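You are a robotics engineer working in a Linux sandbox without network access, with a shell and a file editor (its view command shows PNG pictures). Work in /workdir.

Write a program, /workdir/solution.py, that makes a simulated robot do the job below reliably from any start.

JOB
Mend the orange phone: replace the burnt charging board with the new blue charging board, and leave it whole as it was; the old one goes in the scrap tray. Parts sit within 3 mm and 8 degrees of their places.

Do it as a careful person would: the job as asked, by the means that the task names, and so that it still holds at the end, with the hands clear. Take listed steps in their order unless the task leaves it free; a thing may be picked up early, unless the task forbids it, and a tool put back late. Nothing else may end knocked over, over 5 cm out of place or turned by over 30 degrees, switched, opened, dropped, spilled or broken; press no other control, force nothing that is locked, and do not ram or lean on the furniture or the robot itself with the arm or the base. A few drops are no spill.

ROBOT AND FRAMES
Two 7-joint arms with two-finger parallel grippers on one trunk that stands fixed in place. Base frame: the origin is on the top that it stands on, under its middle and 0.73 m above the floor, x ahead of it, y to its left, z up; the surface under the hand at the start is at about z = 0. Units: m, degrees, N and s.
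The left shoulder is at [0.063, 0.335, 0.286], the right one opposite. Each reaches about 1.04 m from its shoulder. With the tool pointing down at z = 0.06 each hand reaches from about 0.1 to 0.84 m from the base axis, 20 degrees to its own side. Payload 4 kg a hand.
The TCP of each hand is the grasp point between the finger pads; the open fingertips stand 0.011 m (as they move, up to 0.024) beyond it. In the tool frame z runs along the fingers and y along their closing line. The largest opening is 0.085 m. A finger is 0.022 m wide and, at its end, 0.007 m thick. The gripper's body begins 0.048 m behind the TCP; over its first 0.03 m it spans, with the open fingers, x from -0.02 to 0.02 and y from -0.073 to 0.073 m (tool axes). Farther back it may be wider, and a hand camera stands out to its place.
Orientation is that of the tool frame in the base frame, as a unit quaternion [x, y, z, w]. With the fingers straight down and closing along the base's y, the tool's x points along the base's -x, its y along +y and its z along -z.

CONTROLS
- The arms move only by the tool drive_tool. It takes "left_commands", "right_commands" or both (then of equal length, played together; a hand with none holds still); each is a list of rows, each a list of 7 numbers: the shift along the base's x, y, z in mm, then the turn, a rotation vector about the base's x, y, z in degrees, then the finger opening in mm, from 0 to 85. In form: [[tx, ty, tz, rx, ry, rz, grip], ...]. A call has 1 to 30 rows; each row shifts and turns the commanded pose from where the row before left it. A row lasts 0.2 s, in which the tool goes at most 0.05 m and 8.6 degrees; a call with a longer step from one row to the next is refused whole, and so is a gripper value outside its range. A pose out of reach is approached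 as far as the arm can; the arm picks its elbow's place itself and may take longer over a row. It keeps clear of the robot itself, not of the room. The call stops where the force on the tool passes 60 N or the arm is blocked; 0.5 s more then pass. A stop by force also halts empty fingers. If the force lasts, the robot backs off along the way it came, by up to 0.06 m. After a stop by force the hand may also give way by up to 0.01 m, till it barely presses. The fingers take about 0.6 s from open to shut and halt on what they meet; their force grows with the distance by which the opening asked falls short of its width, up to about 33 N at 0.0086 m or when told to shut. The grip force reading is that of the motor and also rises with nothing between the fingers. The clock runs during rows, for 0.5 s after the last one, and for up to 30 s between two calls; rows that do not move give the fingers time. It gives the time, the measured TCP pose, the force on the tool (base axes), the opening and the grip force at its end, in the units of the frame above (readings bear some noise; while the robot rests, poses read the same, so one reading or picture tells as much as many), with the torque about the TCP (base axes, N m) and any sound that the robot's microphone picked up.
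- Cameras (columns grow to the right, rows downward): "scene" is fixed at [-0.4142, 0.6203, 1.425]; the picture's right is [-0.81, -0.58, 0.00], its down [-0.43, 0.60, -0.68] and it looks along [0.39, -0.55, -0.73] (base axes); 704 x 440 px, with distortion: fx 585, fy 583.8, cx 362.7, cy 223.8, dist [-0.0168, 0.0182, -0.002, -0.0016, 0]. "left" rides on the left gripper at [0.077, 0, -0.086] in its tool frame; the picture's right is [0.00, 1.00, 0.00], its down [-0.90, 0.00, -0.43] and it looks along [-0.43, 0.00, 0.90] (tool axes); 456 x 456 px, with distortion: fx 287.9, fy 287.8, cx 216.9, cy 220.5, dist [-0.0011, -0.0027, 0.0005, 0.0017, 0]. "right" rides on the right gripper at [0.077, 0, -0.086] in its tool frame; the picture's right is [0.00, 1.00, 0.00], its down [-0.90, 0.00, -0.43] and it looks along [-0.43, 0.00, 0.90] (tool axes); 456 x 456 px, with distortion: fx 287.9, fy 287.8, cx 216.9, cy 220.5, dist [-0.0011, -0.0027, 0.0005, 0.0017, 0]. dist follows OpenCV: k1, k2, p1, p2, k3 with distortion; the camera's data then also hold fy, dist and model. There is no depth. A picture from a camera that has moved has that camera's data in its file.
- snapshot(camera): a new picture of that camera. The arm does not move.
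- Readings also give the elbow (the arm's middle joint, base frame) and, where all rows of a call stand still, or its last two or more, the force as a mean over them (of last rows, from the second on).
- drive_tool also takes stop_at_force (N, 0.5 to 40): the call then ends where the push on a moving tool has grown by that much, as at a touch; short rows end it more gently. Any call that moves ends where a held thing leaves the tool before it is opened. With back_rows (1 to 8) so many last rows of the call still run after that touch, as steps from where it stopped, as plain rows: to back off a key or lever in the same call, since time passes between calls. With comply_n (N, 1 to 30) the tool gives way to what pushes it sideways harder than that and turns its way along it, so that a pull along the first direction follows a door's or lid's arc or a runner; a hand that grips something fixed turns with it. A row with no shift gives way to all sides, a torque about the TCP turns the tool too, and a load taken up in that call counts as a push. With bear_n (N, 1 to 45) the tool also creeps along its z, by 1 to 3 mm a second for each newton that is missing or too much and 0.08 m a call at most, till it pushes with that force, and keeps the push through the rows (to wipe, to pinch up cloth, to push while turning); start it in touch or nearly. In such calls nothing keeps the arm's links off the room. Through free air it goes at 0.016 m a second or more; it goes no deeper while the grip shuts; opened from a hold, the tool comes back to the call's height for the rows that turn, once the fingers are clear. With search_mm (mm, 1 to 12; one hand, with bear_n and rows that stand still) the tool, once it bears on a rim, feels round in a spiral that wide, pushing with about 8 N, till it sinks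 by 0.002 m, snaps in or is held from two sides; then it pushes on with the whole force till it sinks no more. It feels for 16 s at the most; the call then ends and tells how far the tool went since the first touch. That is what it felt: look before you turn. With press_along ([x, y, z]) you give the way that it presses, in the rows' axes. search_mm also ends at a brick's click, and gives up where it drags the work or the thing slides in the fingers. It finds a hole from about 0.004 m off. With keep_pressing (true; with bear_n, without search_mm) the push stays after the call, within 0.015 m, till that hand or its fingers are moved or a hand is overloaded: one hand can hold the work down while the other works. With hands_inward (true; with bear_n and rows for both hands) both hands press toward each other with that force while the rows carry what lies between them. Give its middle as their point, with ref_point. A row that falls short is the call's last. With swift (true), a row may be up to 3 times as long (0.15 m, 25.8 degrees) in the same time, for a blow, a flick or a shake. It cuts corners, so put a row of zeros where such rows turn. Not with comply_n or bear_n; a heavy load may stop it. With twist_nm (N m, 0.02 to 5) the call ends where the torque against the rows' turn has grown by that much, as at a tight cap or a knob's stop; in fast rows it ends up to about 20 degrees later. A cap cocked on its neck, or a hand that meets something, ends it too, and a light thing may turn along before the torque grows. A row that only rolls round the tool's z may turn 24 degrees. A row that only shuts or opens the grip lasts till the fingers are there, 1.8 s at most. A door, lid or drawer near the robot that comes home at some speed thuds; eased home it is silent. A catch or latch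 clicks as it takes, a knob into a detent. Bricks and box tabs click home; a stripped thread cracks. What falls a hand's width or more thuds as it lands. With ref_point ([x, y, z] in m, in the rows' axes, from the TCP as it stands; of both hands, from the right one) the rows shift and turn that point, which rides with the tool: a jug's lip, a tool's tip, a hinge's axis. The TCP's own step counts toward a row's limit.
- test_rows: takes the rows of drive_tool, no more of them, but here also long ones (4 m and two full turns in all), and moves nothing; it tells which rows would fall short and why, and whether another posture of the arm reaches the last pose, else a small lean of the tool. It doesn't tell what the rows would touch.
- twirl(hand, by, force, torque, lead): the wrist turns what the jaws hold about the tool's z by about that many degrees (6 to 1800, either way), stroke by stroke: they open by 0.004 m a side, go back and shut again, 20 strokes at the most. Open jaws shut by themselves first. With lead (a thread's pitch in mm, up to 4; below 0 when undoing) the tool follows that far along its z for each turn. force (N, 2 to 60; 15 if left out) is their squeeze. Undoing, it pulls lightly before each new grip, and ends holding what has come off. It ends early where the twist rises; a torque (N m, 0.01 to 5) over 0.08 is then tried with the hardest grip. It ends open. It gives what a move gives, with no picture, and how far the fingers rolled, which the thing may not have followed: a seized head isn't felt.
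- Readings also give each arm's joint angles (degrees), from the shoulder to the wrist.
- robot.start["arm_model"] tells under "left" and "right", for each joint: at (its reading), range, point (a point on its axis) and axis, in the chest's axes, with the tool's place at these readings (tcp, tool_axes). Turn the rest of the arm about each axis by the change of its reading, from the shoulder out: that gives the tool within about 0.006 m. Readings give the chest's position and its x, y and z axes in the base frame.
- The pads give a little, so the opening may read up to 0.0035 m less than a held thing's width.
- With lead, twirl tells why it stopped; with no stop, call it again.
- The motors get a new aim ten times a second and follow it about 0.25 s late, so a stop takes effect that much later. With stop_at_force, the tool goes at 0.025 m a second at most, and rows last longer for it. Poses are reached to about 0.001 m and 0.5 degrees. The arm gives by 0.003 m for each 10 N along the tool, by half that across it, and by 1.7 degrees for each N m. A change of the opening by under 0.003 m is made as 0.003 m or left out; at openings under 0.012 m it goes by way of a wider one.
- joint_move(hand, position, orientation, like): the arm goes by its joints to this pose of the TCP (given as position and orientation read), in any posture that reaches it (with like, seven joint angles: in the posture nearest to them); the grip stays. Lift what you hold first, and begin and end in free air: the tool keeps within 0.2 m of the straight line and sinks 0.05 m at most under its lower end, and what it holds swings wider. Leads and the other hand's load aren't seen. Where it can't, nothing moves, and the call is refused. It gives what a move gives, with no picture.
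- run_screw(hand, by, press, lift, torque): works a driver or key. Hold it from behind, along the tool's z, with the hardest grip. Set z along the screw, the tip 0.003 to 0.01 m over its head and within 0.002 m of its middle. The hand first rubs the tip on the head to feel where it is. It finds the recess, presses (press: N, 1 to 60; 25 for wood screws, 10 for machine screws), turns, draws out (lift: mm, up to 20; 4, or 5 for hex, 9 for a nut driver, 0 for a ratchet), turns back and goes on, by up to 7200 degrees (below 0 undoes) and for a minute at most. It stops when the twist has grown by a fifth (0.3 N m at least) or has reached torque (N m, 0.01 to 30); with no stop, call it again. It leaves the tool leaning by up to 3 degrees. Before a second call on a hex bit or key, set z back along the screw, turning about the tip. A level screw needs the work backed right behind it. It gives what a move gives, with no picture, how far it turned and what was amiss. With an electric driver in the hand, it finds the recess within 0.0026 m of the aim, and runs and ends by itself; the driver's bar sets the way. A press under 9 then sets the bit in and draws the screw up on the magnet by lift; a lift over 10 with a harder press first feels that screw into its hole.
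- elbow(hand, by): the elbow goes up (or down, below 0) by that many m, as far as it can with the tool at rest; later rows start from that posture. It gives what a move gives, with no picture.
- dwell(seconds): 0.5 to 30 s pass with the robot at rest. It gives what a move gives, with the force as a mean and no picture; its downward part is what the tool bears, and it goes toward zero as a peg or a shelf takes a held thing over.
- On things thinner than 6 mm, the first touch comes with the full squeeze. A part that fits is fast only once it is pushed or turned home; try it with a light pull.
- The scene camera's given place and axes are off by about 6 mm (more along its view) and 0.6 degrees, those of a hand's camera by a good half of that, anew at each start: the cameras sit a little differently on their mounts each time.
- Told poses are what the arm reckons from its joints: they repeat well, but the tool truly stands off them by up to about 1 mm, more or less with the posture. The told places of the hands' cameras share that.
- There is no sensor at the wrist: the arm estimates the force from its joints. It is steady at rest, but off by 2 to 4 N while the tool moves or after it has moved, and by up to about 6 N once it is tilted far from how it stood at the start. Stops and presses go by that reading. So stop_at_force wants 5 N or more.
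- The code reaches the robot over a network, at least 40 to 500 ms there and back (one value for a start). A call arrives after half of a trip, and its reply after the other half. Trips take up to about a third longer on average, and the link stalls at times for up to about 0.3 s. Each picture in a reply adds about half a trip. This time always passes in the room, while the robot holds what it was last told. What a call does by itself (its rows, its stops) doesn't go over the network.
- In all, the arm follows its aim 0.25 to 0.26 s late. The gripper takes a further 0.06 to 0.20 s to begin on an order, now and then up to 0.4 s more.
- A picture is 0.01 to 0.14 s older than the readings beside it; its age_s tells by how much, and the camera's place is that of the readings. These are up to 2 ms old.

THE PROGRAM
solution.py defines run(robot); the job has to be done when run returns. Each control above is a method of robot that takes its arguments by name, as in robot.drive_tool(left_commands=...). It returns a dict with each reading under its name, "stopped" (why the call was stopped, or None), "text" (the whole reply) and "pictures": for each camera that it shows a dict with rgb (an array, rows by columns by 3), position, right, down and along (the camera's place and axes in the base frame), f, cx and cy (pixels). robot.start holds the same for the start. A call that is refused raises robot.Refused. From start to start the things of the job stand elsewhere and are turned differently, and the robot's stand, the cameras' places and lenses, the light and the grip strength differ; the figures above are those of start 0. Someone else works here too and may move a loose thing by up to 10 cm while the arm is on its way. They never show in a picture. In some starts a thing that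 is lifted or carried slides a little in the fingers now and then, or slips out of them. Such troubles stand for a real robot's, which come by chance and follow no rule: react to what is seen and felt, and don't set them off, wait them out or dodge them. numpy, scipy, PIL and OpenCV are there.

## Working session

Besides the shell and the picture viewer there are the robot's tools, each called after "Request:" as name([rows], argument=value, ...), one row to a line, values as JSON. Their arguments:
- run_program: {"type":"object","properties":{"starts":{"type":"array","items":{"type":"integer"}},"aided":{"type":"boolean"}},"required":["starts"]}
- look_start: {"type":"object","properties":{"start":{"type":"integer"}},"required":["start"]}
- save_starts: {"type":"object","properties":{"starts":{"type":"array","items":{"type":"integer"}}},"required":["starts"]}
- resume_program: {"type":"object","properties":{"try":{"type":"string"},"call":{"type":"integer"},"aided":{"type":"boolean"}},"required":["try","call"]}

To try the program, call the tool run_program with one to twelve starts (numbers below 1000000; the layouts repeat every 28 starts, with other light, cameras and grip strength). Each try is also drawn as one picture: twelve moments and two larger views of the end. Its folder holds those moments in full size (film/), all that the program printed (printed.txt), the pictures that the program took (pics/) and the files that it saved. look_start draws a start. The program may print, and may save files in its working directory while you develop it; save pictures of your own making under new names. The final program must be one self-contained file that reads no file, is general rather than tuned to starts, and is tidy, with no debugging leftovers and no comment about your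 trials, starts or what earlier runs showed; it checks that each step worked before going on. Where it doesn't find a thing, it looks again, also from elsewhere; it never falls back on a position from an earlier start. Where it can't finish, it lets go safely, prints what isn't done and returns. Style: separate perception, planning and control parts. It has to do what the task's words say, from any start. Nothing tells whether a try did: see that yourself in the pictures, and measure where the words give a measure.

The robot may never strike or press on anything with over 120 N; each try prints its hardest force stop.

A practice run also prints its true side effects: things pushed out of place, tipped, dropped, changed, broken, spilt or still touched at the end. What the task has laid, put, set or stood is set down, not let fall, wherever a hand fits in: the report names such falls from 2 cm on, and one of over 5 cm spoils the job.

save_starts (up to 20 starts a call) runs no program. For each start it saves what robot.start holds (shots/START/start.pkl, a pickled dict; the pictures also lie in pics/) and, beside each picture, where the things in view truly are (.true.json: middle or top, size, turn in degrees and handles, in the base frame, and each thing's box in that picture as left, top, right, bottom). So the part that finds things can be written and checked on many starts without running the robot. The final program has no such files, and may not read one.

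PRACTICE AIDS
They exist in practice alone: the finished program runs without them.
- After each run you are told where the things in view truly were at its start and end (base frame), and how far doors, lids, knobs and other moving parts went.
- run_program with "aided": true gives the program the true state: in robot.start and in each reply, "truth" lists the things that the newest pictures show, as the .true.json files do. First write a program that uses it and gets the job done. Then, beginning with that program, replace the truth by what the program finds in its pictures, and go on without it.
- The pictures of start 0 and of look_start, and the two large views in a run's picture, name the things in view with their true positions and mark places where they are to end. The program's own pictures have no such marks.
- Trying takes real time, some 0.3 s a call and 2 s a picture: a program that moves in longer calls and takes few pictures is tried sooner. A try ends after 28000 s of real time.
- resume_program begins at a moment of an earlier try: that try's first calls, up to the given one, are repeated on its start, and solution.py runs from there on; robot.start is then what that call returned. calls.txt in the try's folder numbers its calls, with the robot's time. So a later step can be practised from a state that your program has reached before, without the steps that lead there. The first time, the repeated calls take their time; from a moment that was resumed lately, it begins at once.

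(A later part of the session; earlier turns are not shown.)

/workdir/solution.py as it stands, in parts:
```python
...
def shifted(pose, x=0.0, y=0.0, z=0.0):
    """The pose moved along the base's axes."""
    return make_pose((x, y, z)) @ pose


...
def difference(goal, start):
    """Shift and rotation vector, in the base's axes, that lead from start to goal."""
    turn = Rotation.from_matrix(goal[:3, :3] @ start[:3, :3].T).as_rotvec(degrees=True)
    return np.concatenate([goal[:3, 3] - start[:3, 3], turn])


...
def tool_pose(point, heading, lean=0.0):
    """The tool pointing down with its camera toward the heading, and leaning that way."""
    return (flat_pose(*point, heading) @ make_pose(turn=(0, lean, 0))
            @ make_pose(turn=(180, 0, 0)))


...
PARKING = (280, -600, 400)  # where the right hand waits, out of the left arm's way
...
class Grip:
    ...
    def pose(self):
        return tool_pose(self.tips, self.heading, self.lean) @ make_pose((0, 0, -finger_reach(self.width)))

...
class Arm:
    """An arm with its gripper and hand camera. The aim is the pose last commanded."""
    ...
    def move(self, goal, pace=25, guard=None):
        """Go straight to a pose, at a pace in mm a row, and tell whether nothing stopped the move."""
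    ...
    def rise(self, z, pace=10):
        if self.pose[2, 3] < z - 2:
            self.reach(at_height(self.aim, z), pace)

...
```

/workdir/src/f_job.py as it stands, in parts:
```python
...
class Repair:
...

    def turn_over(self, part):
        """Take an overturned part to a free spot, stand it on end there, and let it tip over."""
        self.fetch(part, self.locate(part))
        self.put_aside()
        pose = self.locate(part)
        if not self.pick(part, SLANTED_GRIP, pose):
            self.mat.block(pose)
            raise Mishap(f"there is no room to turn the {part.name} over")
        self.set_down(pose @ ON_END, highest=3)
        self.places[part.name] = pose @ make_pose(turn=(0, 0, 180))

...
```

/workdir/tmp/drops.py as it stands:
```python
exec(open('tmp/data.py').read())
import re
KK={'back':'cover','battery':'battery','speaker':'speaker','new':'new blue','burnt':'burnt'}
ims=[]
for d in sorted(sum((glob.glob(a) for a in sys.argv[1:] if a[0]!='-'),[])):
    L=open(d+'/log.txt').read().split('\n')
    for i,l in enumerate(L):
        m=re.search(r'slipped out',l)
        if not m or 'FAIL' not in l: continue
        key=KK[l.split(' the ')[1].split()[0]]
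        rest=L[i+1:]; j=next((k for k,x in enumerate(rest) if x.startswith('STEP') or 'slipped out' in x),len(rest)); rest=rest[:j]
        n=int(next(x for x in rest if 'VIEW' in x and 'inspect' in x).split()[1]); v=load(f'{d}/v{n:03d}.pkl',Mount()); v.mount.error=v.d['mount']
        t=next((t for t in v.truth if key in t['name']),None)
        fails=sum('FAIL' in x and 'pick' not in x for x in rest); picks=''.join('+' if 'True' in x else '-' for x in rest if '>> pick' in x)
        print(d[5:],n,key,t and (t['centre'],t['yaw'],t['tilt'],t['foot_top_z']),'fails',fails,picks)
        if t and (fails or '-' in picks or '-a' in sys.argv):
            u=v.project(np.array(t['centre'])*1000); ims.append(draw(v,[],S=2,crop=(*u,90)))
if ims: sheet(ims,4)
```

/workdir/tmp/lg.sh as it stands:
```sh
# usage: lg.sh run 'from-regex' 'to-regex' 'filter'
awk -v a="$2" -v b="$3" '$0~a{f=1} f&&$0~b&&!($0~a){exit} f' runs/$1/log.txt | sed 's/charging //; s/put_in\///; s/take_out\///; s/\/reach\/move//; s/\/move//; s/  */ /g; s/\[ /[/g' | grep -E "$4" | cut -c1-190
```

Request:
run_program(starts=[59,51,68], aided=true)

```text
start 59: the program ran to its end; ended at 817 s after 493 calls; force stops 0; side effects: none; picture: runs/027_start59/film.png
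truly, at the start (base frame, m): new blue charging board middle [0.28, -0.169, 0.018], turned -72.0 degrees; orange back cover middle [0.195, -0.275, 0.034], turned -90.0 degrees; scrap top [0.105, -0.167, 0.004], turned -36.0 degrees; leaflet middle [0.457, -0.162, 0.133], turned -85.0 degrees; white rest block middle [0.28, -0.169, 0.007], turned -72.0 degrees; steel barrel middle [0.24, 0.085, 0.037], turned -90.0 degrees; green round cell middle [0.242, -0.54, 0.037], turned -90.0 degrees; brass nozzle middle [0.42, 0.13, 0.019], turned -90.0 degrees; green round cell middle [0.242, -0.496, 0.037], turned -90.0 degrees; leaflet middle [0.464, -0.73, 0.133], turned -90.0 degrees; green round cell middle [0.242, -0.584, 0.037], turned -90.0 degrees; knurled ring nut middle [0.33, 0.145, 0.014], turned -90.0 degrees; green round cell middle [0.198, -0.54, 0.037], turned -90.0 degrees; green round cell middle [0.198, -0.496, 0.037], turned -90.0 degrees; green round cell middle [0.198, -0.584, 0.037], turned -90.0 degrees; mica sleeve middle [0.24, 0.155, 0.025], turned -90.0 degrees
truly, at the end (base frame, m): new blue charging board middle [0.147, -0.275, 0.03], turned -90.0 degrees; thick battery pack middle [0.265, -0.089, 0.005], turned -90.0 degrees; speaker module middle [0.157, -0.273, 0.038], turned -94.0 degrees; orange back cover middle [0.155, -0.063, 0.008], turned -90.0 degrees; burnt charging board middle [0.105, -0.166, 0.008], turned -89.0 degrees; scrap top [0.105, -0.167, 0.004], turned -36.0 degrees; scrap tray middle [0.105, -0.167, 0.009], turned -36.0 degrees; white rest block middle [0.278, -0.169, 0.007], turned -72.0 degrees; green round cell middle [0.198, -0.496, 0.037], turned -90.0 degrees; green round cell middle [0.242, -0.496,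 0.037], turned -90.0 degrees; yellow cell spacer middle [0.065, -0.48, 0.011], turned -90.0 degrees; green round cell middle [0.198, -0.54, 0.037], turned -90.0 degrees; green round cell middle [0.242, -0.54, 0.037], turned -90.0 degrees; leaflet middle [0.457, -0.162, 0.133], turned -85.0 degrees; wooden cell block middle [0.22, -0.54, 0.008], turned -90.0 degrees; green round cell middle [0.198, -0.584, 0.037], turned -90.0 degrees
Trying again: the speaker module slipped out of the fingers.
Trying again: the speaker module slipped out of the fingers.
Trying again: the speaker module slipped out of the fingers.
Trying again: the speaker module slipped out of the fingers.
Trying again: the speaker module slipped out of the fingers.
Trying again: the fingers cannot get round the speaker module.
Trying again: the fingers cannot get round the speaker module.
Trying again: the fingers cannot get round the speaker module.
Trying again: the fingers cannot get round the speaker module.
Trying again: the fingers cannot get round the speaker module.
Trying again: the fingers cannot get round the speaker module.
Trying again: the fingers cannot get round the speaker module.
Trying again: the fingers cannot get round the speaker module.
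Trying again: the fingers cannot get round the speaker module.
Stopped: the fingers cannot get round the speaker module. Not done: put in the speaker module; put in the battery; put in the back cover.

start 51: the program ran to its end; ended at 495 s after 177 calls; force stops 0; side effects: none; picture: runs/027_start51/film.png
truly, at the start (base frame, m): new blue charging board middle [0.184, -0.148, 0.018], turned -81.0 degrees; orange back cover middle [0.195, -0.275, 0.034], turned -90.0 degrees; scrap top [0.265, -0.065, 0.004], turned -90.0 degrees; leaflet middle [0.504, -0.137, 0.133], turned -87.0 degrees; green round cell middle [0.242, -0.496, 0.037], turned -90.0 degrees; green round cell middle [0.242, -0.54, 0.037], turned -90.0 degrees; green round cell middle [0.198, -0.496, 0.037], turned -90.0 degrees; scrap tray middle [0.265, -0.065, 0.009], turned -90.0 degrees; brass nozzle middle [0.42, 0.13, 0.019], turned -90.0 degrees; green round cell middle [0.198, -0.54, 0.037], turned -90.0 degrees; green round cell middle [0.242, -0.584, 0.037], turned -90.0 degrees; wooden cell block middle [0.22, -0.54, 0.008], turned -90.0 degrees; steel barrel middle [0.24, 0.085, 0.037], turned -90.0 degrees; green round cell middle [0.198, -0.584, 0.037], turned -90.0 degrees; knurled ring nut middle [0.33, 0.145, 0.014], turned -90.0 degrees; white rest block middle [0.184, -0.148, 0.007], turned -81.0 degrees
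truly, at the end (base frame, m): new blue charging board middle [0.184, -0.147, 0.018], turned -79.0 degrees; thick battery pack middle [0.122, -0.179, 0.005], turned -90.0 degrees; speaker module middle [0.179, -0.058, 0.006], turned 42.0 degrees; orange back cover middle [0.28, -0.172, 0.008], turned -91.0 degrees; burnt charging board middle [0.147, -0.275, 0.03], turned -90.0 degrees; scrap top [0.265, -0.065, 0.004], turned -90.0 degrees; white rest block middle [0.183, -0.147, 0.007], turned -82.0 degrees; scrap tray middle [0.265, -0.065, 0.009], turned -90.0 degrees; steel barrel middle [0.24, 0.085, 0.037], turned -90.0 degrees; green round cell middle [0.242, -0.584, 0.037], turned -90.0 degrees; green round cell middle [0.242, -0.54, 0.037], turned -90.0 degrees; green round cell middle [0.198, -0.584, 0.037], turned -90.0 degrees; green round cell middle [0.198, -0.54, 0.037], turned -90.0 degrees; green round cell middle [0.242, -0.496, 0.037], turned -90.0 degrees; leaflet middle [0.464, -0.73, 0.133], turned -90.0 degrees; green round cell middle [0.198, -0.496, 0.037], turned -90.0 degrees
Trying again: the speaker module slipped out of the fingers.
Trying again: there is no room to turn the speaker module over.
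Trying again: the hand did not get where it was sent.
Trying again: the speaker module slipped out of the fingers.
Stopped: there is no room on the mat for the speaker module. Not done: take out the speaker module; put the burnt charging board in the tray; put in the new charging board; put in the speaker module; put in the battery; put in the back cover.

start 68: the program ran to its end; ended at 835 s after 348 calls; force stops 0; side effects: none; picture: runs/027_start68/film.png
truly, at the start (base frame, m): new blue charging board middle [0.207, -0.168, 0.018], turned -109.0 degrees; orange back cover middle [0.195, -0.275, 0.034], turned -90.0 degrees; scrap top [0.32, -0.196, 0.004], turned -63.0 degrees; leaflet middle [0.464, -0.73, 0.133], turned -90.0 degrees; leaflet middle [0.538, -0.155, 0.133], turned -89.0 degrees; green round cell middle [0.242, -0.584, 0.037], turned -90.0 degrees; green round cell middle [0.242, -0.54, 0.037], turned -90.0 degrees; green round cell middle [0.242, -0.496, 0.037], turned -90.0 degrees; green round cell middle [0.198, -0.54, 0.037], turned -90.0 degrees; wooden cell block middle [0.22, -0.54, 0.008], turned -90.0 degrees; green round cell middle [0.198, -0.496, 0.037], turned -90.0 degrees; scrap tray middle [0.32, -0.196, 0.009], turned -63.0 degrees; brass nozzle middle [0.42, 0.13, 0.019], turned -90.0 degrees; knurled ring nut middle [0.33, 0.145, 0.014], turned -90.0 degrees; white rest block middle [0.207, -0.168, 0.007], turned -109.0 degrees
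truly, at the end (base frame, m): orange back cover middle [0.195, -0.275, 0.034], turned -90.0 degrees; burnt charging board middle [0.321, -0.197, 0.008], turned -90.0 degrees; white rest block middle [0.208, -0.168, 0.007], turned -109.0 degrees; scrap tray middle [0.32, -0.196, 0.009], turned -63.0 degrees; green round cell middle [0.198, -0.496, 0.037], turned -90.0 degrees; green round cell middle [0.242, -0.496, 0.037], turned -90.0 degrees; yellow cell spacer middle [0.065, -0.48, 0.011], turned -90.0 degrees; green round cell middle [0.198, -0.54, 0.037], turned -90.0 degrees; green round cell middle [0.242, -0.54, 0.037], turned -90.0 degrees; wooden cell block middle [0.22, -0.54, 0.008], turned -90.0 degrees; green round cell middle [0.198, -0.584, 0.037], turned -90.0 degrees; green round cell middle [0.242, -0.584, 0.037], turned -90.0 degrees; leaflet middle [0.538, -0.155, 0.133], turned -89.0 degrees; leaflet middle [0.464, -0.73, 0.133], turned -90.0 degrees; black bottom cap middle [0.065, -0.595, 0.009], turned -90.0 degrees
Trying again: the speaker module slipped out of the fingers.
Trying again: the speaker module slipped out of the fingers.
Trying again: the speaker module slipped out of the fingers.
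Trying again: the speaker module slipped out of the fingers.
Trying again: the speaker module slipped out of the fingers.
Trying again: the speaker module slipped out of the fingers.
The phone is mended.
```

```bash
cd /workdir && python tmp/drops.py 'runs/027_*'; for s in 51 68; do echo == $s; sh tmp/lg.sh 027_start$s "STEP take_out speaker" "STEP xx" "turn_over/(pick|set_down|put_aside/lay)|FAIL|free_spot" | sed 's/locate_upright.//; s/turn_over/T/' | cut -c1-250 | head -36; done
```

```text
027_start51 24 speaker ([0.187, -0.197, 0.009], 143.0, 171, [0.0, 0.019]) fails 2 +-++
== 51
 >> free_spot ('speaker module', ([120.1 , -104.25, -0.03, 0.01, 0. , 0. ]))
 >> free_spot ('speaker module', ([120.1 , -104.25, -0.03, 0.01, 0. , 0. ]))
 !! FAIL take_out the speaker module slipped out of the fingers
 >> free_spot ('speaker module', ([120.1 , -104.25, -0.03, 0.01, 0. , 0. ]))
 >> free_spot ('speaker module', ([129.1 , -89.25, -0.03, -89.99, 0. , 0. ]))
 109 t272 T/put_aside/lay_on_mat/set_down/carry p[129.5 -93.3 72.1] h-89.6 F[-0.8 0.9 1.6] o42.0 
 110 t278 T/put_aside/lay_on_mat/set_down/lower p[129.4 -92.6 26.5] h-89.6 F[-1.7 0.5 2.6] o42.0 
 111 t280 T/put_aside/lay_on_mat/set_down/lower p[129.5 -92.6 24.8] h-89.6 F[-2.2 1.2 3.1] o42.0 stopped in row 5 F 
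 112 t281 T/put_aside/lay_on_mat/set_down/release/set_fingers/rest p[129.5 -92.7 24.8] h-89.6 F[-1.9 0.8 2.5] o50.4 
 113 t284 T/put_aside/lay_on_mat/set_down/release/rise p[129.6 -92.5 76.2] h-89.6 F[-1.2 0.9 -0.4] o50.4 
 118 t289 T/pick p[129.4 -98. 76.3] h-89.8 F[-1. -1.1 1.1] o52.4 ['left hand out of reach, approached as far as the arm can: row 5 (row 5: the arm would meet the other
 !! FAIL take_out there is no room to turn the speaker module over
 >> free_spot ('speaker module', ([186.1 , -71.25, -0.03, 0.01, 0. , 0. ]))
 >> free_spot ('speaker module', ([177.1 , -32.25, -0.03, -64.99, 0. , 0. ]))
 146 t410 T/put_aside/lay_on_mat/set_down/carry p[177.3 -33.1 72.6] h-65.3 F[-2.8 0. 0.8] o42.0 
 147 t417 T/put_aside/lay_on_mat/set_down/lower p[177.4 -33. 27.6] h-65.3 F[-1.6 -0.7 2.9] o42.0 
 148 t418 T/put_aside/lay_on_mat/set_down/lower p[177.1 -33. 24.4] h-65.3 F[-2.8 0.9 3.2] o42.0 stopped in row 4 F 
 149 t420 T/put_aside/lay_on_mat/set_down/release/set_fingers/rest p[177.1 -33. 24.4] h-65.3 F[-3. 1. 2.6] o50.4 
 150 t422 T/put_aside/lay_on_mat/set_down/release/rise p[177.6 -33. 75.8] h-65.3 F[-1.6 0.7 0.3] o50.4 
 155 t427 T/pick p[180.6 -39.6 76.3] h-65.1 F[-0.2 -0.2 1.2] o52.4 
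 156 t430 T/pick/descend p[181.2 -39.4 39.7] h-65.5 F[-0.3 -0.2 1.4] o52.4 
 157 t432 T/pick/descend p[180.7 -39.8 34.9] h-65.8 F[-0.1 0.7 2.5] o52.4 
 158 t434 T/pick/lower p[180.7 -39.7 25.9] h-65.8 F[-0.5 1. 1.5] o52.4 
 159 t436 T/pick/set_fingers/rest p[180.8 -39.8 26. ] h-65.9 F[-0.4 1. 1.5] o42.0 
 160 t440 T/pick/lift/carry p[182.1 -39.7 72.4] h-65.9 F[0. -0.4 0. ] o42.0 
 161 t443 T/set_down/carry p[179.3 -34. 60.7] h-64.7 F[-2.8 -0.6 1.9] o42.0 ['left hand out of reach, approached as far as the arm can: row 9 (row 9: joint 4 at its en
 162 t444 T/set_down/carry p[179.3 -34. 60.7] h-64.7 F[-2.9 -0.6 1.7] o42.0 ['left hand out of reach, approached as far as the arm can: row 1 (row 1: joint 4 at its en
 163 t445 T/set_down/carry p[179.3 -34. 60.7] h-64.7 F[-2.7 -0.5 1.8] o42.0 ['left hand out of reach, approached as far as the arm can: row 1 (row 1: joint 4 at its en
 !! FAIL take_out the hand did not get where it was sent
 >> free_spot ('speaker module', ([120.1 , -53.25, -0.03, -89.99, 0. , 0. ]))
 !! FAIL put_aside the speaker module slipped out of the fingers
 >> free_spot ('speaker module', None)
 >> free_spot ('speaker module', None)
 >> free_spot ('speaker module', None)
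 >> free_spot ('speaker module', None)
 !! FAIL take_out there is no room on the mat for the speaker module
== 68
 >> free_spot ('speaker module', ([281.29, -101.96, -0.63, -0.2 , 0. , 0. ]))
 >> free_spot ('speaker module', ([281.29, -101.96, -0.63, -0.2 , 0. , 0. ]))
 !! FAIL take_out the speaker module slipped out of the fingers
 >> free_spot ('speaker module', ([284.29, -41.96, -0.63, -90.2 , 0. , 0. ]))
 >> free_spot ('speaker module', ([284.29, -41.96, -0.63, -90.2 , 0. , 0. ]))
 !! FAIL take_out the speaker module slipped out of the fingers
 >> free_spot ('speaker module', ([194.29, -26.96, -0.63, -90.2 , 0. , 0. ]))
 >> free_spot ('speaker module', ([194.29, -26.96, -0.63, -90.2 , 0. , 0. ]))
 !! FAIL take_out the speaker module slipped out of the fingers
 >> free_spot ('speaker module', ([296.29, -107.96, -0.63, -45.2 , 0. , 0. ]))
 >> free_spot ('speaker module', ([296.29, -107.96, -0.63, -45.2 , 0. , 0. ]))
 !! FAIL put_in the speaker module slipped out of the fingers
 >> free_spot ('speaker module', ([290.29, -107.96, -0.63, -65.2 , 0. , 0. ]))
 215 t551 T/put_aside/lay_on_mat/set_down/carry p[291.3 -111.9 73.1] h-64.8 F[-0.4 0.6 1. ] o42.1 
 216 t558 T/put_aside/lay_on_mat/set_down/lower p[291.8 -111.7 27.1] h-64.7 F[-1.4 -0.3 1.8] o42.1 
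 217 t560 T/put_aside/lay_on_mat/set_down/lower p[291.9 -111.8 26.2] h-64.7 F[-1.4 0.2 2.1] o42.1 stopped in row 5 F 
 218 t562 T/put_aside/lay_on_mat/set_down/release/set_fingers/rest p[291.9 -111.8 26.2] h-64.7 F[-1.3 0.1 1.3] o50.4 
 219 t565 T/put_aside/lay_on_mat/set_down/release/rise p[291.9 -111.6 75.7] h-64.8 F[0.1 0.2 -0.6] o50.4 
 224 t572 T/pick p[294.4 -118.8 75.4] h-65.0 F[-0.4 -0.8 0. ] o52.4 
 225 t575 T/pick/descend p[293.7 -119.4 39.8] h-65.1 F[-0.1 0. 0.9] o52.4 
 226 t577 T/pick/descend p[295. -119.7 34.6] h-65.1 F[0.5 -0.1 2. ] o52.4 
 227 t579 T/pick/lower p[295.1 -119.8 25.7] h-65.1 F[0.1 0.4 0.6] o52.4 
 228 t581 T/pick/set_fingers/rest p[295. -119.7 25.2] h-65.1 F[-0.2 0.6 -0.3] o42.1 
 229 t586 T/pick/lift/carry p[293.6 -119.1 71.5] h-65.1 F[0.6 1.8 -0.4] o42.1 
 230 t590 T/set_down/carry p[289.5 -110.6 56. ] h-65.4 F[-2.3 1.8 1.1] o42.1 
 231 t595 T/set_down/lower p[290.1 -111.1 35.5] h-65.5 F[-1.7 1.4 2. ] o42.1 stopped in row 18 F 
 232 t596 T/set_down/release/set_fingers/rest p[290.2 -111.2 35.5] h-65.3 F[-1.4 1.2 1.1] o52.4 
 233 t599 T/set_down/release/rise p[289.8 -111.4 75.4] h-65.4 F[-2.7 1.6 0.2] o52.4 
 !! FAIL put_in the speaker module slipped out of the fingers
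 !! FAIL put_in the speaker module slipped out of the fingersTraceback (most recent call last):
  File "/workdir/tmp/drops.py", line 12, in <module>
    n=int(next(x for x in rest if 'VIEW' in x and 'inspect' in x).split()[1]); v=load(f'{d}/v{n:03d}.pkl',Mount()); v.mount.error=v.d['mount']
          ~~~~^^^^^^^^^^^^^^^^^^^^^^^^^^^^^^^^^^^^^^^^^^^^^^^^^^^
StopIteration
```

View /workdir/tmp/a.png

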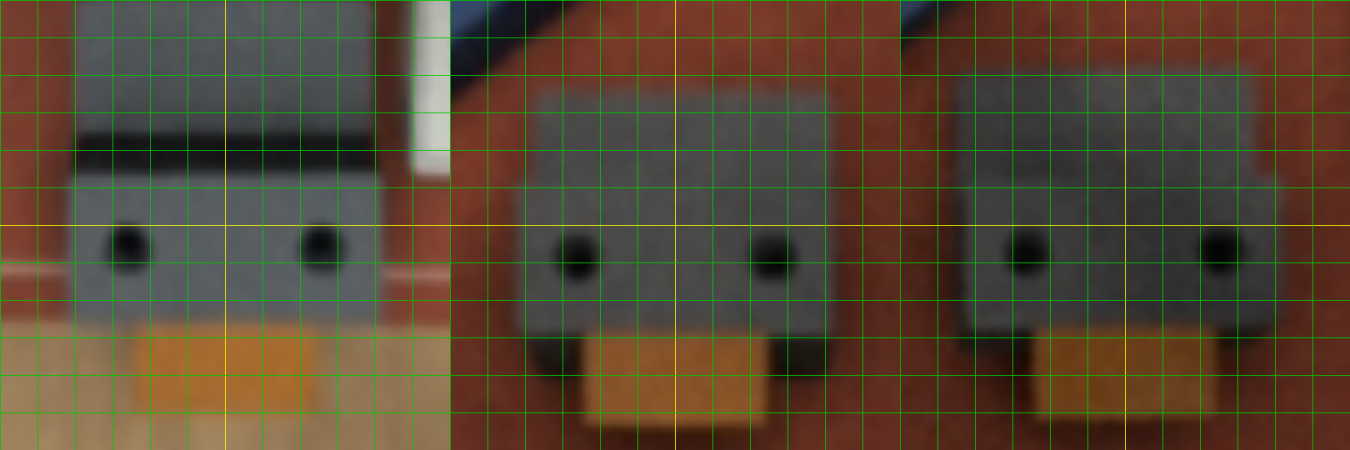

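```bash
cd /workdir && cat src/[a-e]_*.py > solution.py && cat >> solution.py <<'E'
import json
def run(robot):
    other = Arm(robot, "right"); other.rise(400, pace=25); print(other.move(shifted(other.aim, *PARKING - other.aim[:3, 3])), other.pose[:3,3])
    arm = Arm(robot, "left"); arm.rise(360, pace=25); arm.move(tool_pose((220,-150,340),0,-15)); arm.move(tool_pose((200,-150,100),0))
    out=[]
    for x in (110,150,190,240,290):
        for y in (-190,-120,-50):
            for h in (-115,-90,-45,0,45,90,115):
                for lean,z in ((35,26),(-57,35)):
                    a=tool_pose((x,y,76),h); b=tool_pose((x,y,76),h,lean); c=tool_pose((x,y,z),h,lean)
                    rows=[[*map(float,difference(q,p)),50.] for p,q in ((arm.aim,a),(a,b),(b,c))]
                    t=robot.test_rows(left_commands=rows)["text"]
                    out.append((x,y,h,lean,t))
    json.dump(out,open("rows.json","w"))
E
```

```text
(no output)
```

Request:
run_program(starts=[2], aided=true)

```text
start 2: the program ran to its end; ended at 83 s after 216 calls; force stops 0; side effects: none; picture: runs/028_start2/film.png
truly, at the start (base frame, m): new blue charging board middle [0.182, -0.155, 0.018], turned -76.0 degrees; orange back cover middle [0.195, -0.275, 0.034], turned -90.0 degrees; scrap top [0.265, -0.065, 0.004], turned -90.0 degrees; leaflet middle [0.464, -0.73, 0.133], turned -90.0 degrees; leaflet middle [0.468, -0.149, 0.133], turned -81.0 degrees; green round cell middle [0.242, -0.54, 0.037], turned -90.0 degrees; green round cell middle [0.242, -0.496, 0.037], turned -90.0 degrees; green round cell middle [0.198, -0.54, 0.037], turned -90.0 degrees; wooden cell block middle [0.22, -0.54, 0.008], turned -90.0 degrees; green round cell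 middle [0.198, -0.496, 0.037], turned -90.0 degrees; scrap tray middle [0.265, -0.065, 0.009], turned -90.0 degrees; knurled ring nut middle [0.33, 0.145, 0.014], turned -90.0 degrees; perforated heat guard middle [0.42, 0.215, 0.016], turned -90.0 degrees; steel barrel middle [0.24, 0.085, 0.037], turned -90.0 degrees
truly, at the end (base frame, m): new blue charging board middle [0.182, -0.155, 0.018], turned -76.0 degrees; orange back cover middle [0.195, -0.275, 0.034], turned -90.0 degrees; scrap top [0.265, -0.065, 0.004], turned -90.0 degrees; white rest block middle [0.182, -0.155, 0.007], turned -76.0 degrees; scrap tray middle [0.265, -0.065, 0.009], turned -90.0 degrees; steel barrel middle [0.24, 0.085, 0.037], turned -90.0 degrees; leaflet middle [0.468, -0.149, 0.133], turned -81.0 degrees; mica sleeve middle [0.24, 0.155, 0.025], turned -90.0 degrees; knurled ring nut middle [0.33, 0.145, 0.014], turned -90.0 degrees; green round cell middle [0.198, -0.496, 0.037], turned -90.0 degrees; green round cell middle [0.242, -0.496, 0.037], turned -90.0 degrees; green round cell middle [0.242, -0.584, 0.037], turned -90.0 degrees; yellow cell spacer middle [0.065, -0.48, 0.011], turned -90.0 degrees; green round cell middle [0.242, -0.54, 0.037], turned -90.0 degrees; green round cell middle [0.198, -0.584, 0.037], turned -90.0 degrees; green round cell middle [0.198, -0.54, 0.037], turned -90.0 degrees
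True [ 279.9 -599.8  399.4]
```

```bash
cd /workdir && cat build.sh && sh build.sh && wc -l src/*.py solution.py && cat src/z_hook.py
```

```text
cd /workdir; if [ "$1" = final ]; then cat src/[a-f]_*.py > solution.py; else cat src/[a-f]_*.py src/z_hook.py > solution.py; fi; python -m py_compile solution.py && python -m pyflakes solution.py 2>/dev/null; wc -l solution.py
1363 solution.py
   111 src/a_geometry.py
   167 src/b_shapes.py
   325 src/c_vision.py
   140 src/d_plan.py
   113 src/e_control.py
   429 src/f_job.py
    78 src/z_hook.py
  1363 solution.py
  2726 total


# ---- development hook (not part of the final program) ----
import pickle as _pk, sys as _sys
np.set_printoptions(precision=2, suppress=True, linewidth=200)
_S = {"n": 0, "calls": 0, "repair": None}
_log = open("log.txt", "w", buffering=1)
def _L(*a): print(*(str(x).replace("array", "").replace("; the commanded pose now lies on the row's line, as far along as the tool got", "") for x in a), file=_log)
def _pp(T): return None if T is None else np.r_[T[:3, 3], Rotation.from_matrix(T[:3, :3]).as_euler('ZYX', degrees=True)]
def _stack():
    f, out = _sys._getframe(2), []
    while f:
        if f.f_code.co_name not in ('run', 'persist', '_w', '<module>', '_drive') and f.f_code.co_filename == _stack.__code__.co_filename: out.append(f.f_code.co_name)
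        f = f.f_back
    return '/'.join(out[::-1])
def _look(self):
    r = self.robot.snapshot(camera=self.side); picture = r["pictures"][self.side]; _S["calls"] += 1
    R = _S["repair"]; _S["n"] += 1
    _pk.dump(dict(pic=picture, told=self.pose @ self.camera, tool=self.pose, opening=self.opening, truth=r.get("truth"), tag=_stack(), mount=self.mount.error,
                  phone=R.phone, places=dict(R.places), held=R.held and R.held.name, hold=R.hold, first_hold=R.first_hold, step=_S.get("step")), open(f"v{_S['n']:03d}.pkl", "wb"))
    _L(f"  VIEW {_S['n']} call {_S['calls']} {_stack()}")
    return View(picture, self.pose @ self.camera, self.mount, [Solid(self.pose, finger_boxes(self.opening))])
Arm.look = _look
_read0 = Arm._read
def _read(self, reply):
    _read0(self, reply)
    extra = [l for l in reply["text"].split("\n") if not l.startswith(("left_", "right_", "chest", "clock", "left joints", "right joints", "stopped"))]
    if hasattr(self, "aim"):
        _S["calls"] += 1
        _L(f"    {_S['calls']} t{reply['clock']:.0f} {_stack()} p{self.pose[:3,3].round(1)} h{heading_of(self.pose):.1f} F{self.force} o{self.opening:.1f}", (reply["stopped"] or "").replace("(left hand): the force on the tool changed by as much as was asked", "F"), extra or "")
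Arm._read = _read
def _wrap(name, show):
    f = getattr(Repair, name)
    def _w(self, *a, **k):
        _S["repair"] = self
        if name == "persist": _S["step"] = (a[0].__name__, a[1] and a[1][0].name); _L("STEP", *_S["step"])
        try: out = f(self, *a, **k)
        except Failure as e:
            if not getattr(e, "told", 0): e.told = 1; _L("  !! FAIL", name, e)
            raise
        if show: _L("  >>", name, show(self, a, out))
        return out
    _w.__name__ = name
    setattr(Repair, name, _w)
_wrap("persist", None)
for _n in ("take_out", "scrap", "put_in", "put_aside"): _wrap(_n, None)
_wrap("measure_phone", lambda s, a, o: (_pp(s.phone), _pp(s.arm.mount.error)))
_wrap("inspect", lambda s, a, o: (a[0].name, _pp(o), "seat", None if o is None else _pp(inverse(a[0].seat_in(s.phone)) @ o)))
_wrap("search_view", lambda s, a, o: (a[0].name, _pp(o)))
_wrap("free_spot", lambda s, a, o: (a[0].name, _pp(o)))
_wrap("measure_hold", lambda s, a, o: (s.held.name, _pp(s.grip.pose @ s.hold)))
_wrap("release", None)
_wrap("press_home", lambda s, a, o: o)
_merit0 = believable
def believable(s):
    _L("     merit", None if s is None else f"{s.score:.2f} {s.seen:.2f}", _stack().split('/')[-1]); return _merit0(s)

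_wrap("pick", lambda s, a, o: (a[0].name, o, a[1].tips, a[1].heading))
# stress test: let go of things on purpose
DROP_CHANCE = 0.9
import random as _rnd
_drive0 = Arm._drive
def _drive(self, steps, guard=None):
    R = _S["repair"]; tag = _stack()
    if "rng" not in _S: _S["rng"] = _rnd.Random(int(abs(self.robot.start["pictures"]["scene"]["rgb"].astype(int).sum())) + DROP_SEED)
    if R and R.held and self.width == 0 and tag.endswith("carry/move") and "lift" not in tag and "turn_over" not in tag and 2 < len(steps) <= 28 and R.held.name.split()[0] in DROP_PARTS and _S.setdefault("drops", {}).get(_S["step"], 0) < DROP_MAX and _S["rng"].random() < DROP_CHANCE:
        k = _S["rng"].randrange(0, len(steps) - 2); _S["drops"][_S["step"]] = _S["drops"].get(_S["step"], 0) + 1
        steps = steps[:k + 3]
        reply = self.robot.drive_tool(left_commands=[[*map(float, s), 0.0 if i < k else R.grip.width + 3.5] for i, s in enumerate(steps)] + [[0] * 6 + [R.grip.width + 3.5]] * 2)
        self._read(reply)
        for s in steps: self.aim = advanced(self.aim, s)
        if reply["stopped"]: self.aim = self.pose
        _L("  ## FORCED DROP", R.held.name, _pp(self.pose @ R.hold))
        _drive0(self, [np.zeros(6)] * 5)
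        return False
    return _drive0(self, steps, guard)
Arm._drive = _drive
DROP_SEED, DROP_MAX, DROP_PARTS = 0, 3, ("speaker",)
```

```bash
cd /workdir && cat src/a_geometry.py src/b_shapes.py
```

```text
"""Mend the orange phone: open it, swap its charging board, and close it again.

The left arm does the work and its hand camera does the measuring.
Lengths are in mm, angles in degrees, forces in N; a pose is a 4 x 4 matrix.
"""
from collections import namedtuple
from dataclasses import dataclass, replace
from itertools import chain, product

import cv2
import numpy as np
from scipy.spatial.transform import Rotation


class Failure(Exception):
    """A step that cannot be finished."""


# ----------------------------------------------------------------------------
# Geometry
# ----------------------------------------------------------------------------

UP = np.array((0.0, 0.0, 1.0))


def make_pose(shift=(0, 0, 0), turn=(0, 0, 0)):
    pose = np.eye(4)
    pose[:3, :3] = Rotation.from_rotvec(turn, degrees=True).as_matrix()
    pose[:3, 3] = shift
    return pose


def flat_pose(x, y, z, yaw):
    return make_pose((x, y, z), (0, 0, yaw))


def inverse(pose):
    return np.linalg.inv(pose)


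def transform(pose, points):
    return np.asarray(points, float) @ pose[:3, :3].T + pose[:3, 3]


def shifted(pose, x=0.0, y=0.0, z=0.0):
    """The pose moved along the base's axes."""
    return make_pose((x, y, z)) @ pose


def at_height(pose, z):
    return shifted(pose, z=z - pose[2, 3])


def yaw_of(pose):
    return np.degrees(np.arctan2(pose[1, 0], pose[0, 0]))


def heading_of(tool):
    """The tool's yaw, unwrapped so that a turn between two headings never winds the wrist up."""
    return (yaw_of(tool) + 200) % 360 - 200


def tilt_of(pose):
    return np.degrees(np.arccos(min(1.0, abs(pose[2, 2]))))


def levelled(pose, z=None):
    return flat_pose(*pose[:2, 3], pose[2, 3] if z is None else z, yaw_of(pose))


def difference(goal, start):
    """Shift and rotation vector, in the base's axes, that lead from start to goal."""
    turn = Rotation.from_matrix(goal[:3, :3] @ start[:3, :3].T).as_rotvec(degrees=True)
    return np.concatenate([goal[:3, 3] - start[:3, 3], turn])


def advanced(pose, step):
    """The pose after a step such as difference() gives."""
    result = make_pose(pose[:3, 3] + step[:3], step[3:6])
    result[:3, :3] = result[:3, :3] @ pose[:3, :3]
    return result


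def gap(a, b):
    """Distance and angle between two poses."""
    step = difference(a, b)
    return np.linalg.norm(step[:3]), np.linalg.norm(step[3:])


def tool_pose(point, heading, lean=0.0):
    """The tool pointing down with its camera toward the heading, and leaning that way."""
    return (flat_pose(*point, heading) @ make_pose(turn=(0, lean, 0))
            @ make_pose(turn=(180, 0, 0)))


def finger_reach(opening):
    """How far the fingertips stand beyond the TCP; they swing on a linkage."""
    return np.sqrt(57.15 ** 2 - (opening / 2 - 5) ** 2) - 32.7


def finger_boxes(opening):
    """The room that the gripper takes in the tool frame, as (x0, x1, y0, y1, z0, z1)."""
    tip, pad = finger_reach(opening), opening / 2
    one_side = [(-12, 12, pad - 0.7, pad + 8.5, tip - 40, tip + 1),
                (-15, 15, pad + 5, pad + 16, tip - 60, tip - 17),
                (-20, 20, pad + 3, pad + 30, tip - 70, tip - 33),
                (-20, 20, pad + 20, 75, -80, tip - 42)]
    other_side = [(x0, x1, -y1, -y0, z0, z1) for x0, x1, y0, y1, z0, z1 in one_side]
    return one_side + other_side + [(-20, 20, -45, 45, -120, -48)]


# ----------------------------------------------------------------------------
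# Perception: what the things look like
# ----------------------------------------------------------------------------

# The way in which the colour changes on entering an outline.
ANY, WARMER, BLUER, DARKER, LIGHTER = range(5)
CONTRASTS = np.array([(0, 0, 0), (0.7, 0, -0.7), (-0.7, 0, 0.7), (-0.58,) * 3, (0.58,) * 3])

# Ranges of log(red / green), log(green / blue) and brightness against the picture's median.
COLOURS = {
    "orange": ((0.48, 1.2), (0.38, 1.4), (0.35, 3.0)),
    "amber": ((0.2, 0.75), (0.22, 1.5), (0.3, 3.0)),
    "yellow": ((0.0, 0.48), (0.48, 2.5), (0.6, 4.0)),
    "tan": ((-0.03, 0.33), (0.08, 0.5), (0.15, 2.0)),
    "blue": ((-1.4, 0.0), (-1.2, -0.12), (0.15, 2.2)),
    "charred": ((-0.12, 0.3), (-0.12, 0.3), (0.1, 1.4)),
    "dark": ((-0.15, 0.2), (-0.18, 0.2), (0.0, 1.05)),
    "grey": ((-0.17, 0.2), (-0.18, 0.18), (0.25, 1.8)),
    "metal": ((-0.17, 0.2), (-0.18, 0.2), (0.3, 6.0)),
    "white": ((-0.15, 0.2), (-0.12, 0.22), (0.9, 6.0)),
}


def outline(x0, x1, y0, y1, top, contrast, foot=None, corner=1.5, sides="xXyY", pitch=2.5):
    """Samples on the sides of a level rectangle, as rows of x, y, z, outward normal, foot, contrast.

    Where a side faces the camera, the thing's silhouette runs at the height of its foot.
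    A foot of NaN leaves such sides out. Sides x and y are the low ones, X and Y the high ones.
    """
    def spread(low, high):
        return np.linspace(low + corner, high - corner, max(3, int((high - low) / pitch)))

    foot = top if foot is None else foot
    rows = {"x": [(x0, y, top, -1, 0) for y in spread(y0, y1)],
            "X": [(x1, y, top, 1, 0) for y in spread(y0, y1)],
            "y": [(x, y0, top, 0, -1) for x in spread(x0, x1)],
            "Y": [(x, y1, top, 0, 1) for x in spread(x0, x1)]}
    return [(*row, foot, contrast) for side in sides for row in rows[side]]


def circle(x, y, z, radius, contrast, count=12):
    angles = np.arange(count) * 2 * np.pi / count
    return [(x + radius * c, y + radius * s, z, c, s, z, contrast)
            for c, s in zip(np.cos(angles), np.sin(angles))]


def patch(colour, x0, x1, y0, y1, z):
    """Samples of a level rectangle of one colour."""
    def spread(low, high):
        return np.linspace(low, high, int(np.clip((high - low) / 3, 2, 8)))

    return colour, np.array([(x, y, z) for x in spread(x0, x1) for y in spread(y0, y1)])


class Shape:
    """A thing in its own frame, whose origin lies on its underside.

    The face is the height of its most telling level; the boxes are the room it takes.
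    """

    def __init__(self, name, face, edges, patches, boxes):
        self.name, self.face, self.patches = name, face, patches
        self.edges, self.boxes = np.array(edges, float), np.array(boxes, float)
        self.low, self.high = self.boxes[:, ::2].min(axis=0), self.boxes[:, 1::2].max(axis=0)

    def outside(self, pose, points):
        """How far points lie outside the thing's footprint."""
        local = transform(inverse(pose), points)[..., :2]
        return np.maximum(self.low[:2] - local, local - self.high[:2]).max(axis=-1)

    def lowest(self, pose):
        return transform(pose, [(x, y, box[4]) for box in self.boxes for x in box[:2] for y in box[2:4]])[:, 2].min()


NAN = float("nan")

JIG_EDGES = (outline(-92, 92, -45, 45, 9.8, BLUER, foot=0, corner=7, pitch=5)
             + outline(63, 75.7, -15.3, 15.3, 22.3, LIGHTER, foot=NAN, sides="yY"))
JIG_PATCHES = [patch("blue", -85, 85, 35, 41, 10), patch("blue", -85, 85, -41, -35, 10),
               patch("blue", 82, 88, -30, 30, 10)]
JIG_BOXES = [(-92, 92, -45, 45, 0, 9.8), (-75.7, 75.7, -15.3, 15.3, 0, 22.3),
             (-63, 63, -28, 28, 0, 25)]


def cover_edges(z):
    return (outline(-52, 27.9, -21.9, 21.9, z + 16.2, DARKER, corner=5)
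            + circle(50.9, -13, z + 16.2, 6.5, DARKER)
            + outline(-62.9, 62.9, -27.9, 27.9, z + 15.6, WARMER, foot=NAN, corner=7, pitch=4))


def cover_patches(z):
    return [patch("dark", -48, 24, -18, 18, z + 16), patch("orange", 32, 60, -3, 24, z + 16),
            patch("orange", -60, -55, -22, 22, z + 16), patch("orange", -50, 26, 24, 26, z + 16),
            patch("orange", -50, 26, -26, -24, z + 16)]


COVER = Shape("back cover", 16, cover_edges(0), cover_patches(0), [(-63, 63, -28, 28, 0, 16)])

CLOSED_PHONE = Shape("phone", 42, JIG_EDGES + cover_edges(26), JIG_PATCHES + cover_patches(26),
                     JIG_BOXES + [(-63, 63, -28, 28, 26, 42)])

OPEN_PHONE = Shape(
    "open phone", 26,
    JIG_EDGES + outline(46.9, 56.7, -1.9, 19.9, 32.4, LIGHTER, foot=NAN)
    + outline(31.7, 39.9, -14.1, 14.1, 26.3, DARKER)
    + outline(-15.5, 44, -19, 19, 26.1, LIGHTER, sides="x"),
    JIG_PATCHES,
    JIG_BOXES + [(-60, 60, 23, 25, 26, 29.5), (-60, 60, -25, -23, 26, 29.5),
                 (45, 60, -23, 23, 26, 29.5), (46.9, 56.7, -1.9, 19.9, 26, 32.4)])

BATTERY = Shape(
    "battery", 10,
    outline(13.8, 26.8, -19, 19, 10.1, WARMER)
    + outline(-29.7, 29.7, -20.9, 20.9, 9.8, LIGHTER, foot=NAN, corner=3),
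    [patch("yellow", 15, 16.5, -17, 17, 10), patch("yellow", 24.3, 25.7, -17, 17, 10),
     patch("white", -27, 10, -19, -16, 10), patch("white", -27, 10, 16, 19, 10),
     patch("white", -27, 10, -12, 12, 10)],
    [(-30, 30, -21, 21, 0, 10)])

SPEAKER = Shape(
    "speaker module", 12.3,
    outline(-8.8, 3.6, -13.2, 13.2, 12.3, DARKER)
    + outline(-25.4, 13.3, -20.9, 20.9, 12.2, ANY, foot=NAN, corner=3)
    + outline(14, 25.4, -12, 12, 1, ANY, sides="XyY"),
    [patch("grey", -23, -11, -18, 18, 12.3), patch("grey", 6, 11, -18, 18, 12.3),
     patch("grey", -8, 3, 15.5, 19, 12.3), patch("grey", -8, 3, -19, -15.5, 12.3),
     patch("amber", 18, 24, -10, 10, 1)],
    [(-7, 13.4, -21, 21, 0, 12.3), (-25.5, -7, -21, 21, 10, 12.3), (13.4, 25.6, -12.2, 12.2, 0, 0.6)])

OVERTURNED_SPEAKER = Shape(
    SPEAKER.name, 12.3,
    outline(-7, 13.3, -20.9, 20.9, 12.2, ANY, foot=NAN, corner=3, sides="XyY")
    + outline(-25.4, -9, -20.9, 20.9, 2.3, ANY, foot=0, corner=3, sides="xyY")
    + outline(14, 25.4, -12, 12, 12.2, WARMER, sides="XyY")
    + circle(3.3, -13, 12.3, 2.8, DARKER) + circle(3.3, 13, 12.3, 2.8, DARKER),
    [patch("grey", -5, 11, -7, 7, 12.3), patch("grey", -23, -15, -18, 18, 2.3),
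     patch("amber", 16, 24, -10, 10, 12.3)],
    [(-7, 13.4, -21, 21, 0, 12.3), (-25.5, -7, -21, 21, 0, 2.3), (13.4, 25.6, -12.2, 12.2, 11.7, 12.3)])


def board_shape(name, contrast, foot, plate, socket):
    """A charging board with these colours of its plate and its socket."""
    edge = dict(top=1.6, contrast=contrast, foot=foot, pitch=1.5)
    return Shape(
        name, 1.6,
        outline(-9.5, 9.5, -22, 22, corner=2, sides="XyY", **edge)
        + outline(-9.5, 9.5, 10, 22, sides="x", **edge) + outline(-9.5, 9.5, -22, -14, sides="x", **edge)
        + outline(-9.35, 4.35, -3.3, 9.45, 8.3, LIGHTER, sides="XY", pitch=1.5)
        + outline(-4, 4.35, -3.3, 9.45, 8.3, LIGHTER, sides="y", pitch=1.5),
        [patch(plate, 3, 8, 14, 20.5, 1.6), patch(plate, -8, -3, 14, 20.5, 1.6),
         patch(plate, 3, 8, -20.5, -15.5, 1.6), patch(plate, -8, -3, -20.5, -17, 1.6),
         patch(socket, -7.5, 2.5, -1.5, 7.5, 8.3)],
        [(-9.5, 9.5, -22, 22, 0, 1.6), (-9.35, 4.5, -3.3, 9.5, 0, 8.3), (-10, -4, -13, -5, 0, 4.5)])


NEW_BOARD = board_shape("new charging board", BLUER, 0.7, "blue", "metal")
BURNT_BOARD = board_shape("burnt charging board", DARKER, 0, "charred", "tan")

TRAY = Shape(
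    "scrap tray", 17,
    outline(-49.8, 49.8, -39.8, 39.8, 17, BLUER, corner=10, pitch=4),
    [patch("metal", x, x + 28, y, y + 20, 15) for x in (-33, 5) for y in (-24, 4)],
    [(-50, 50, -40, 40, -1, -1)])

LOOSE_THINGS = {shape.name: shape for shape in (COVER, BATTERY, SPEAKER, NEW_BOARD, BURNT_BOARD, TRAY)}
```

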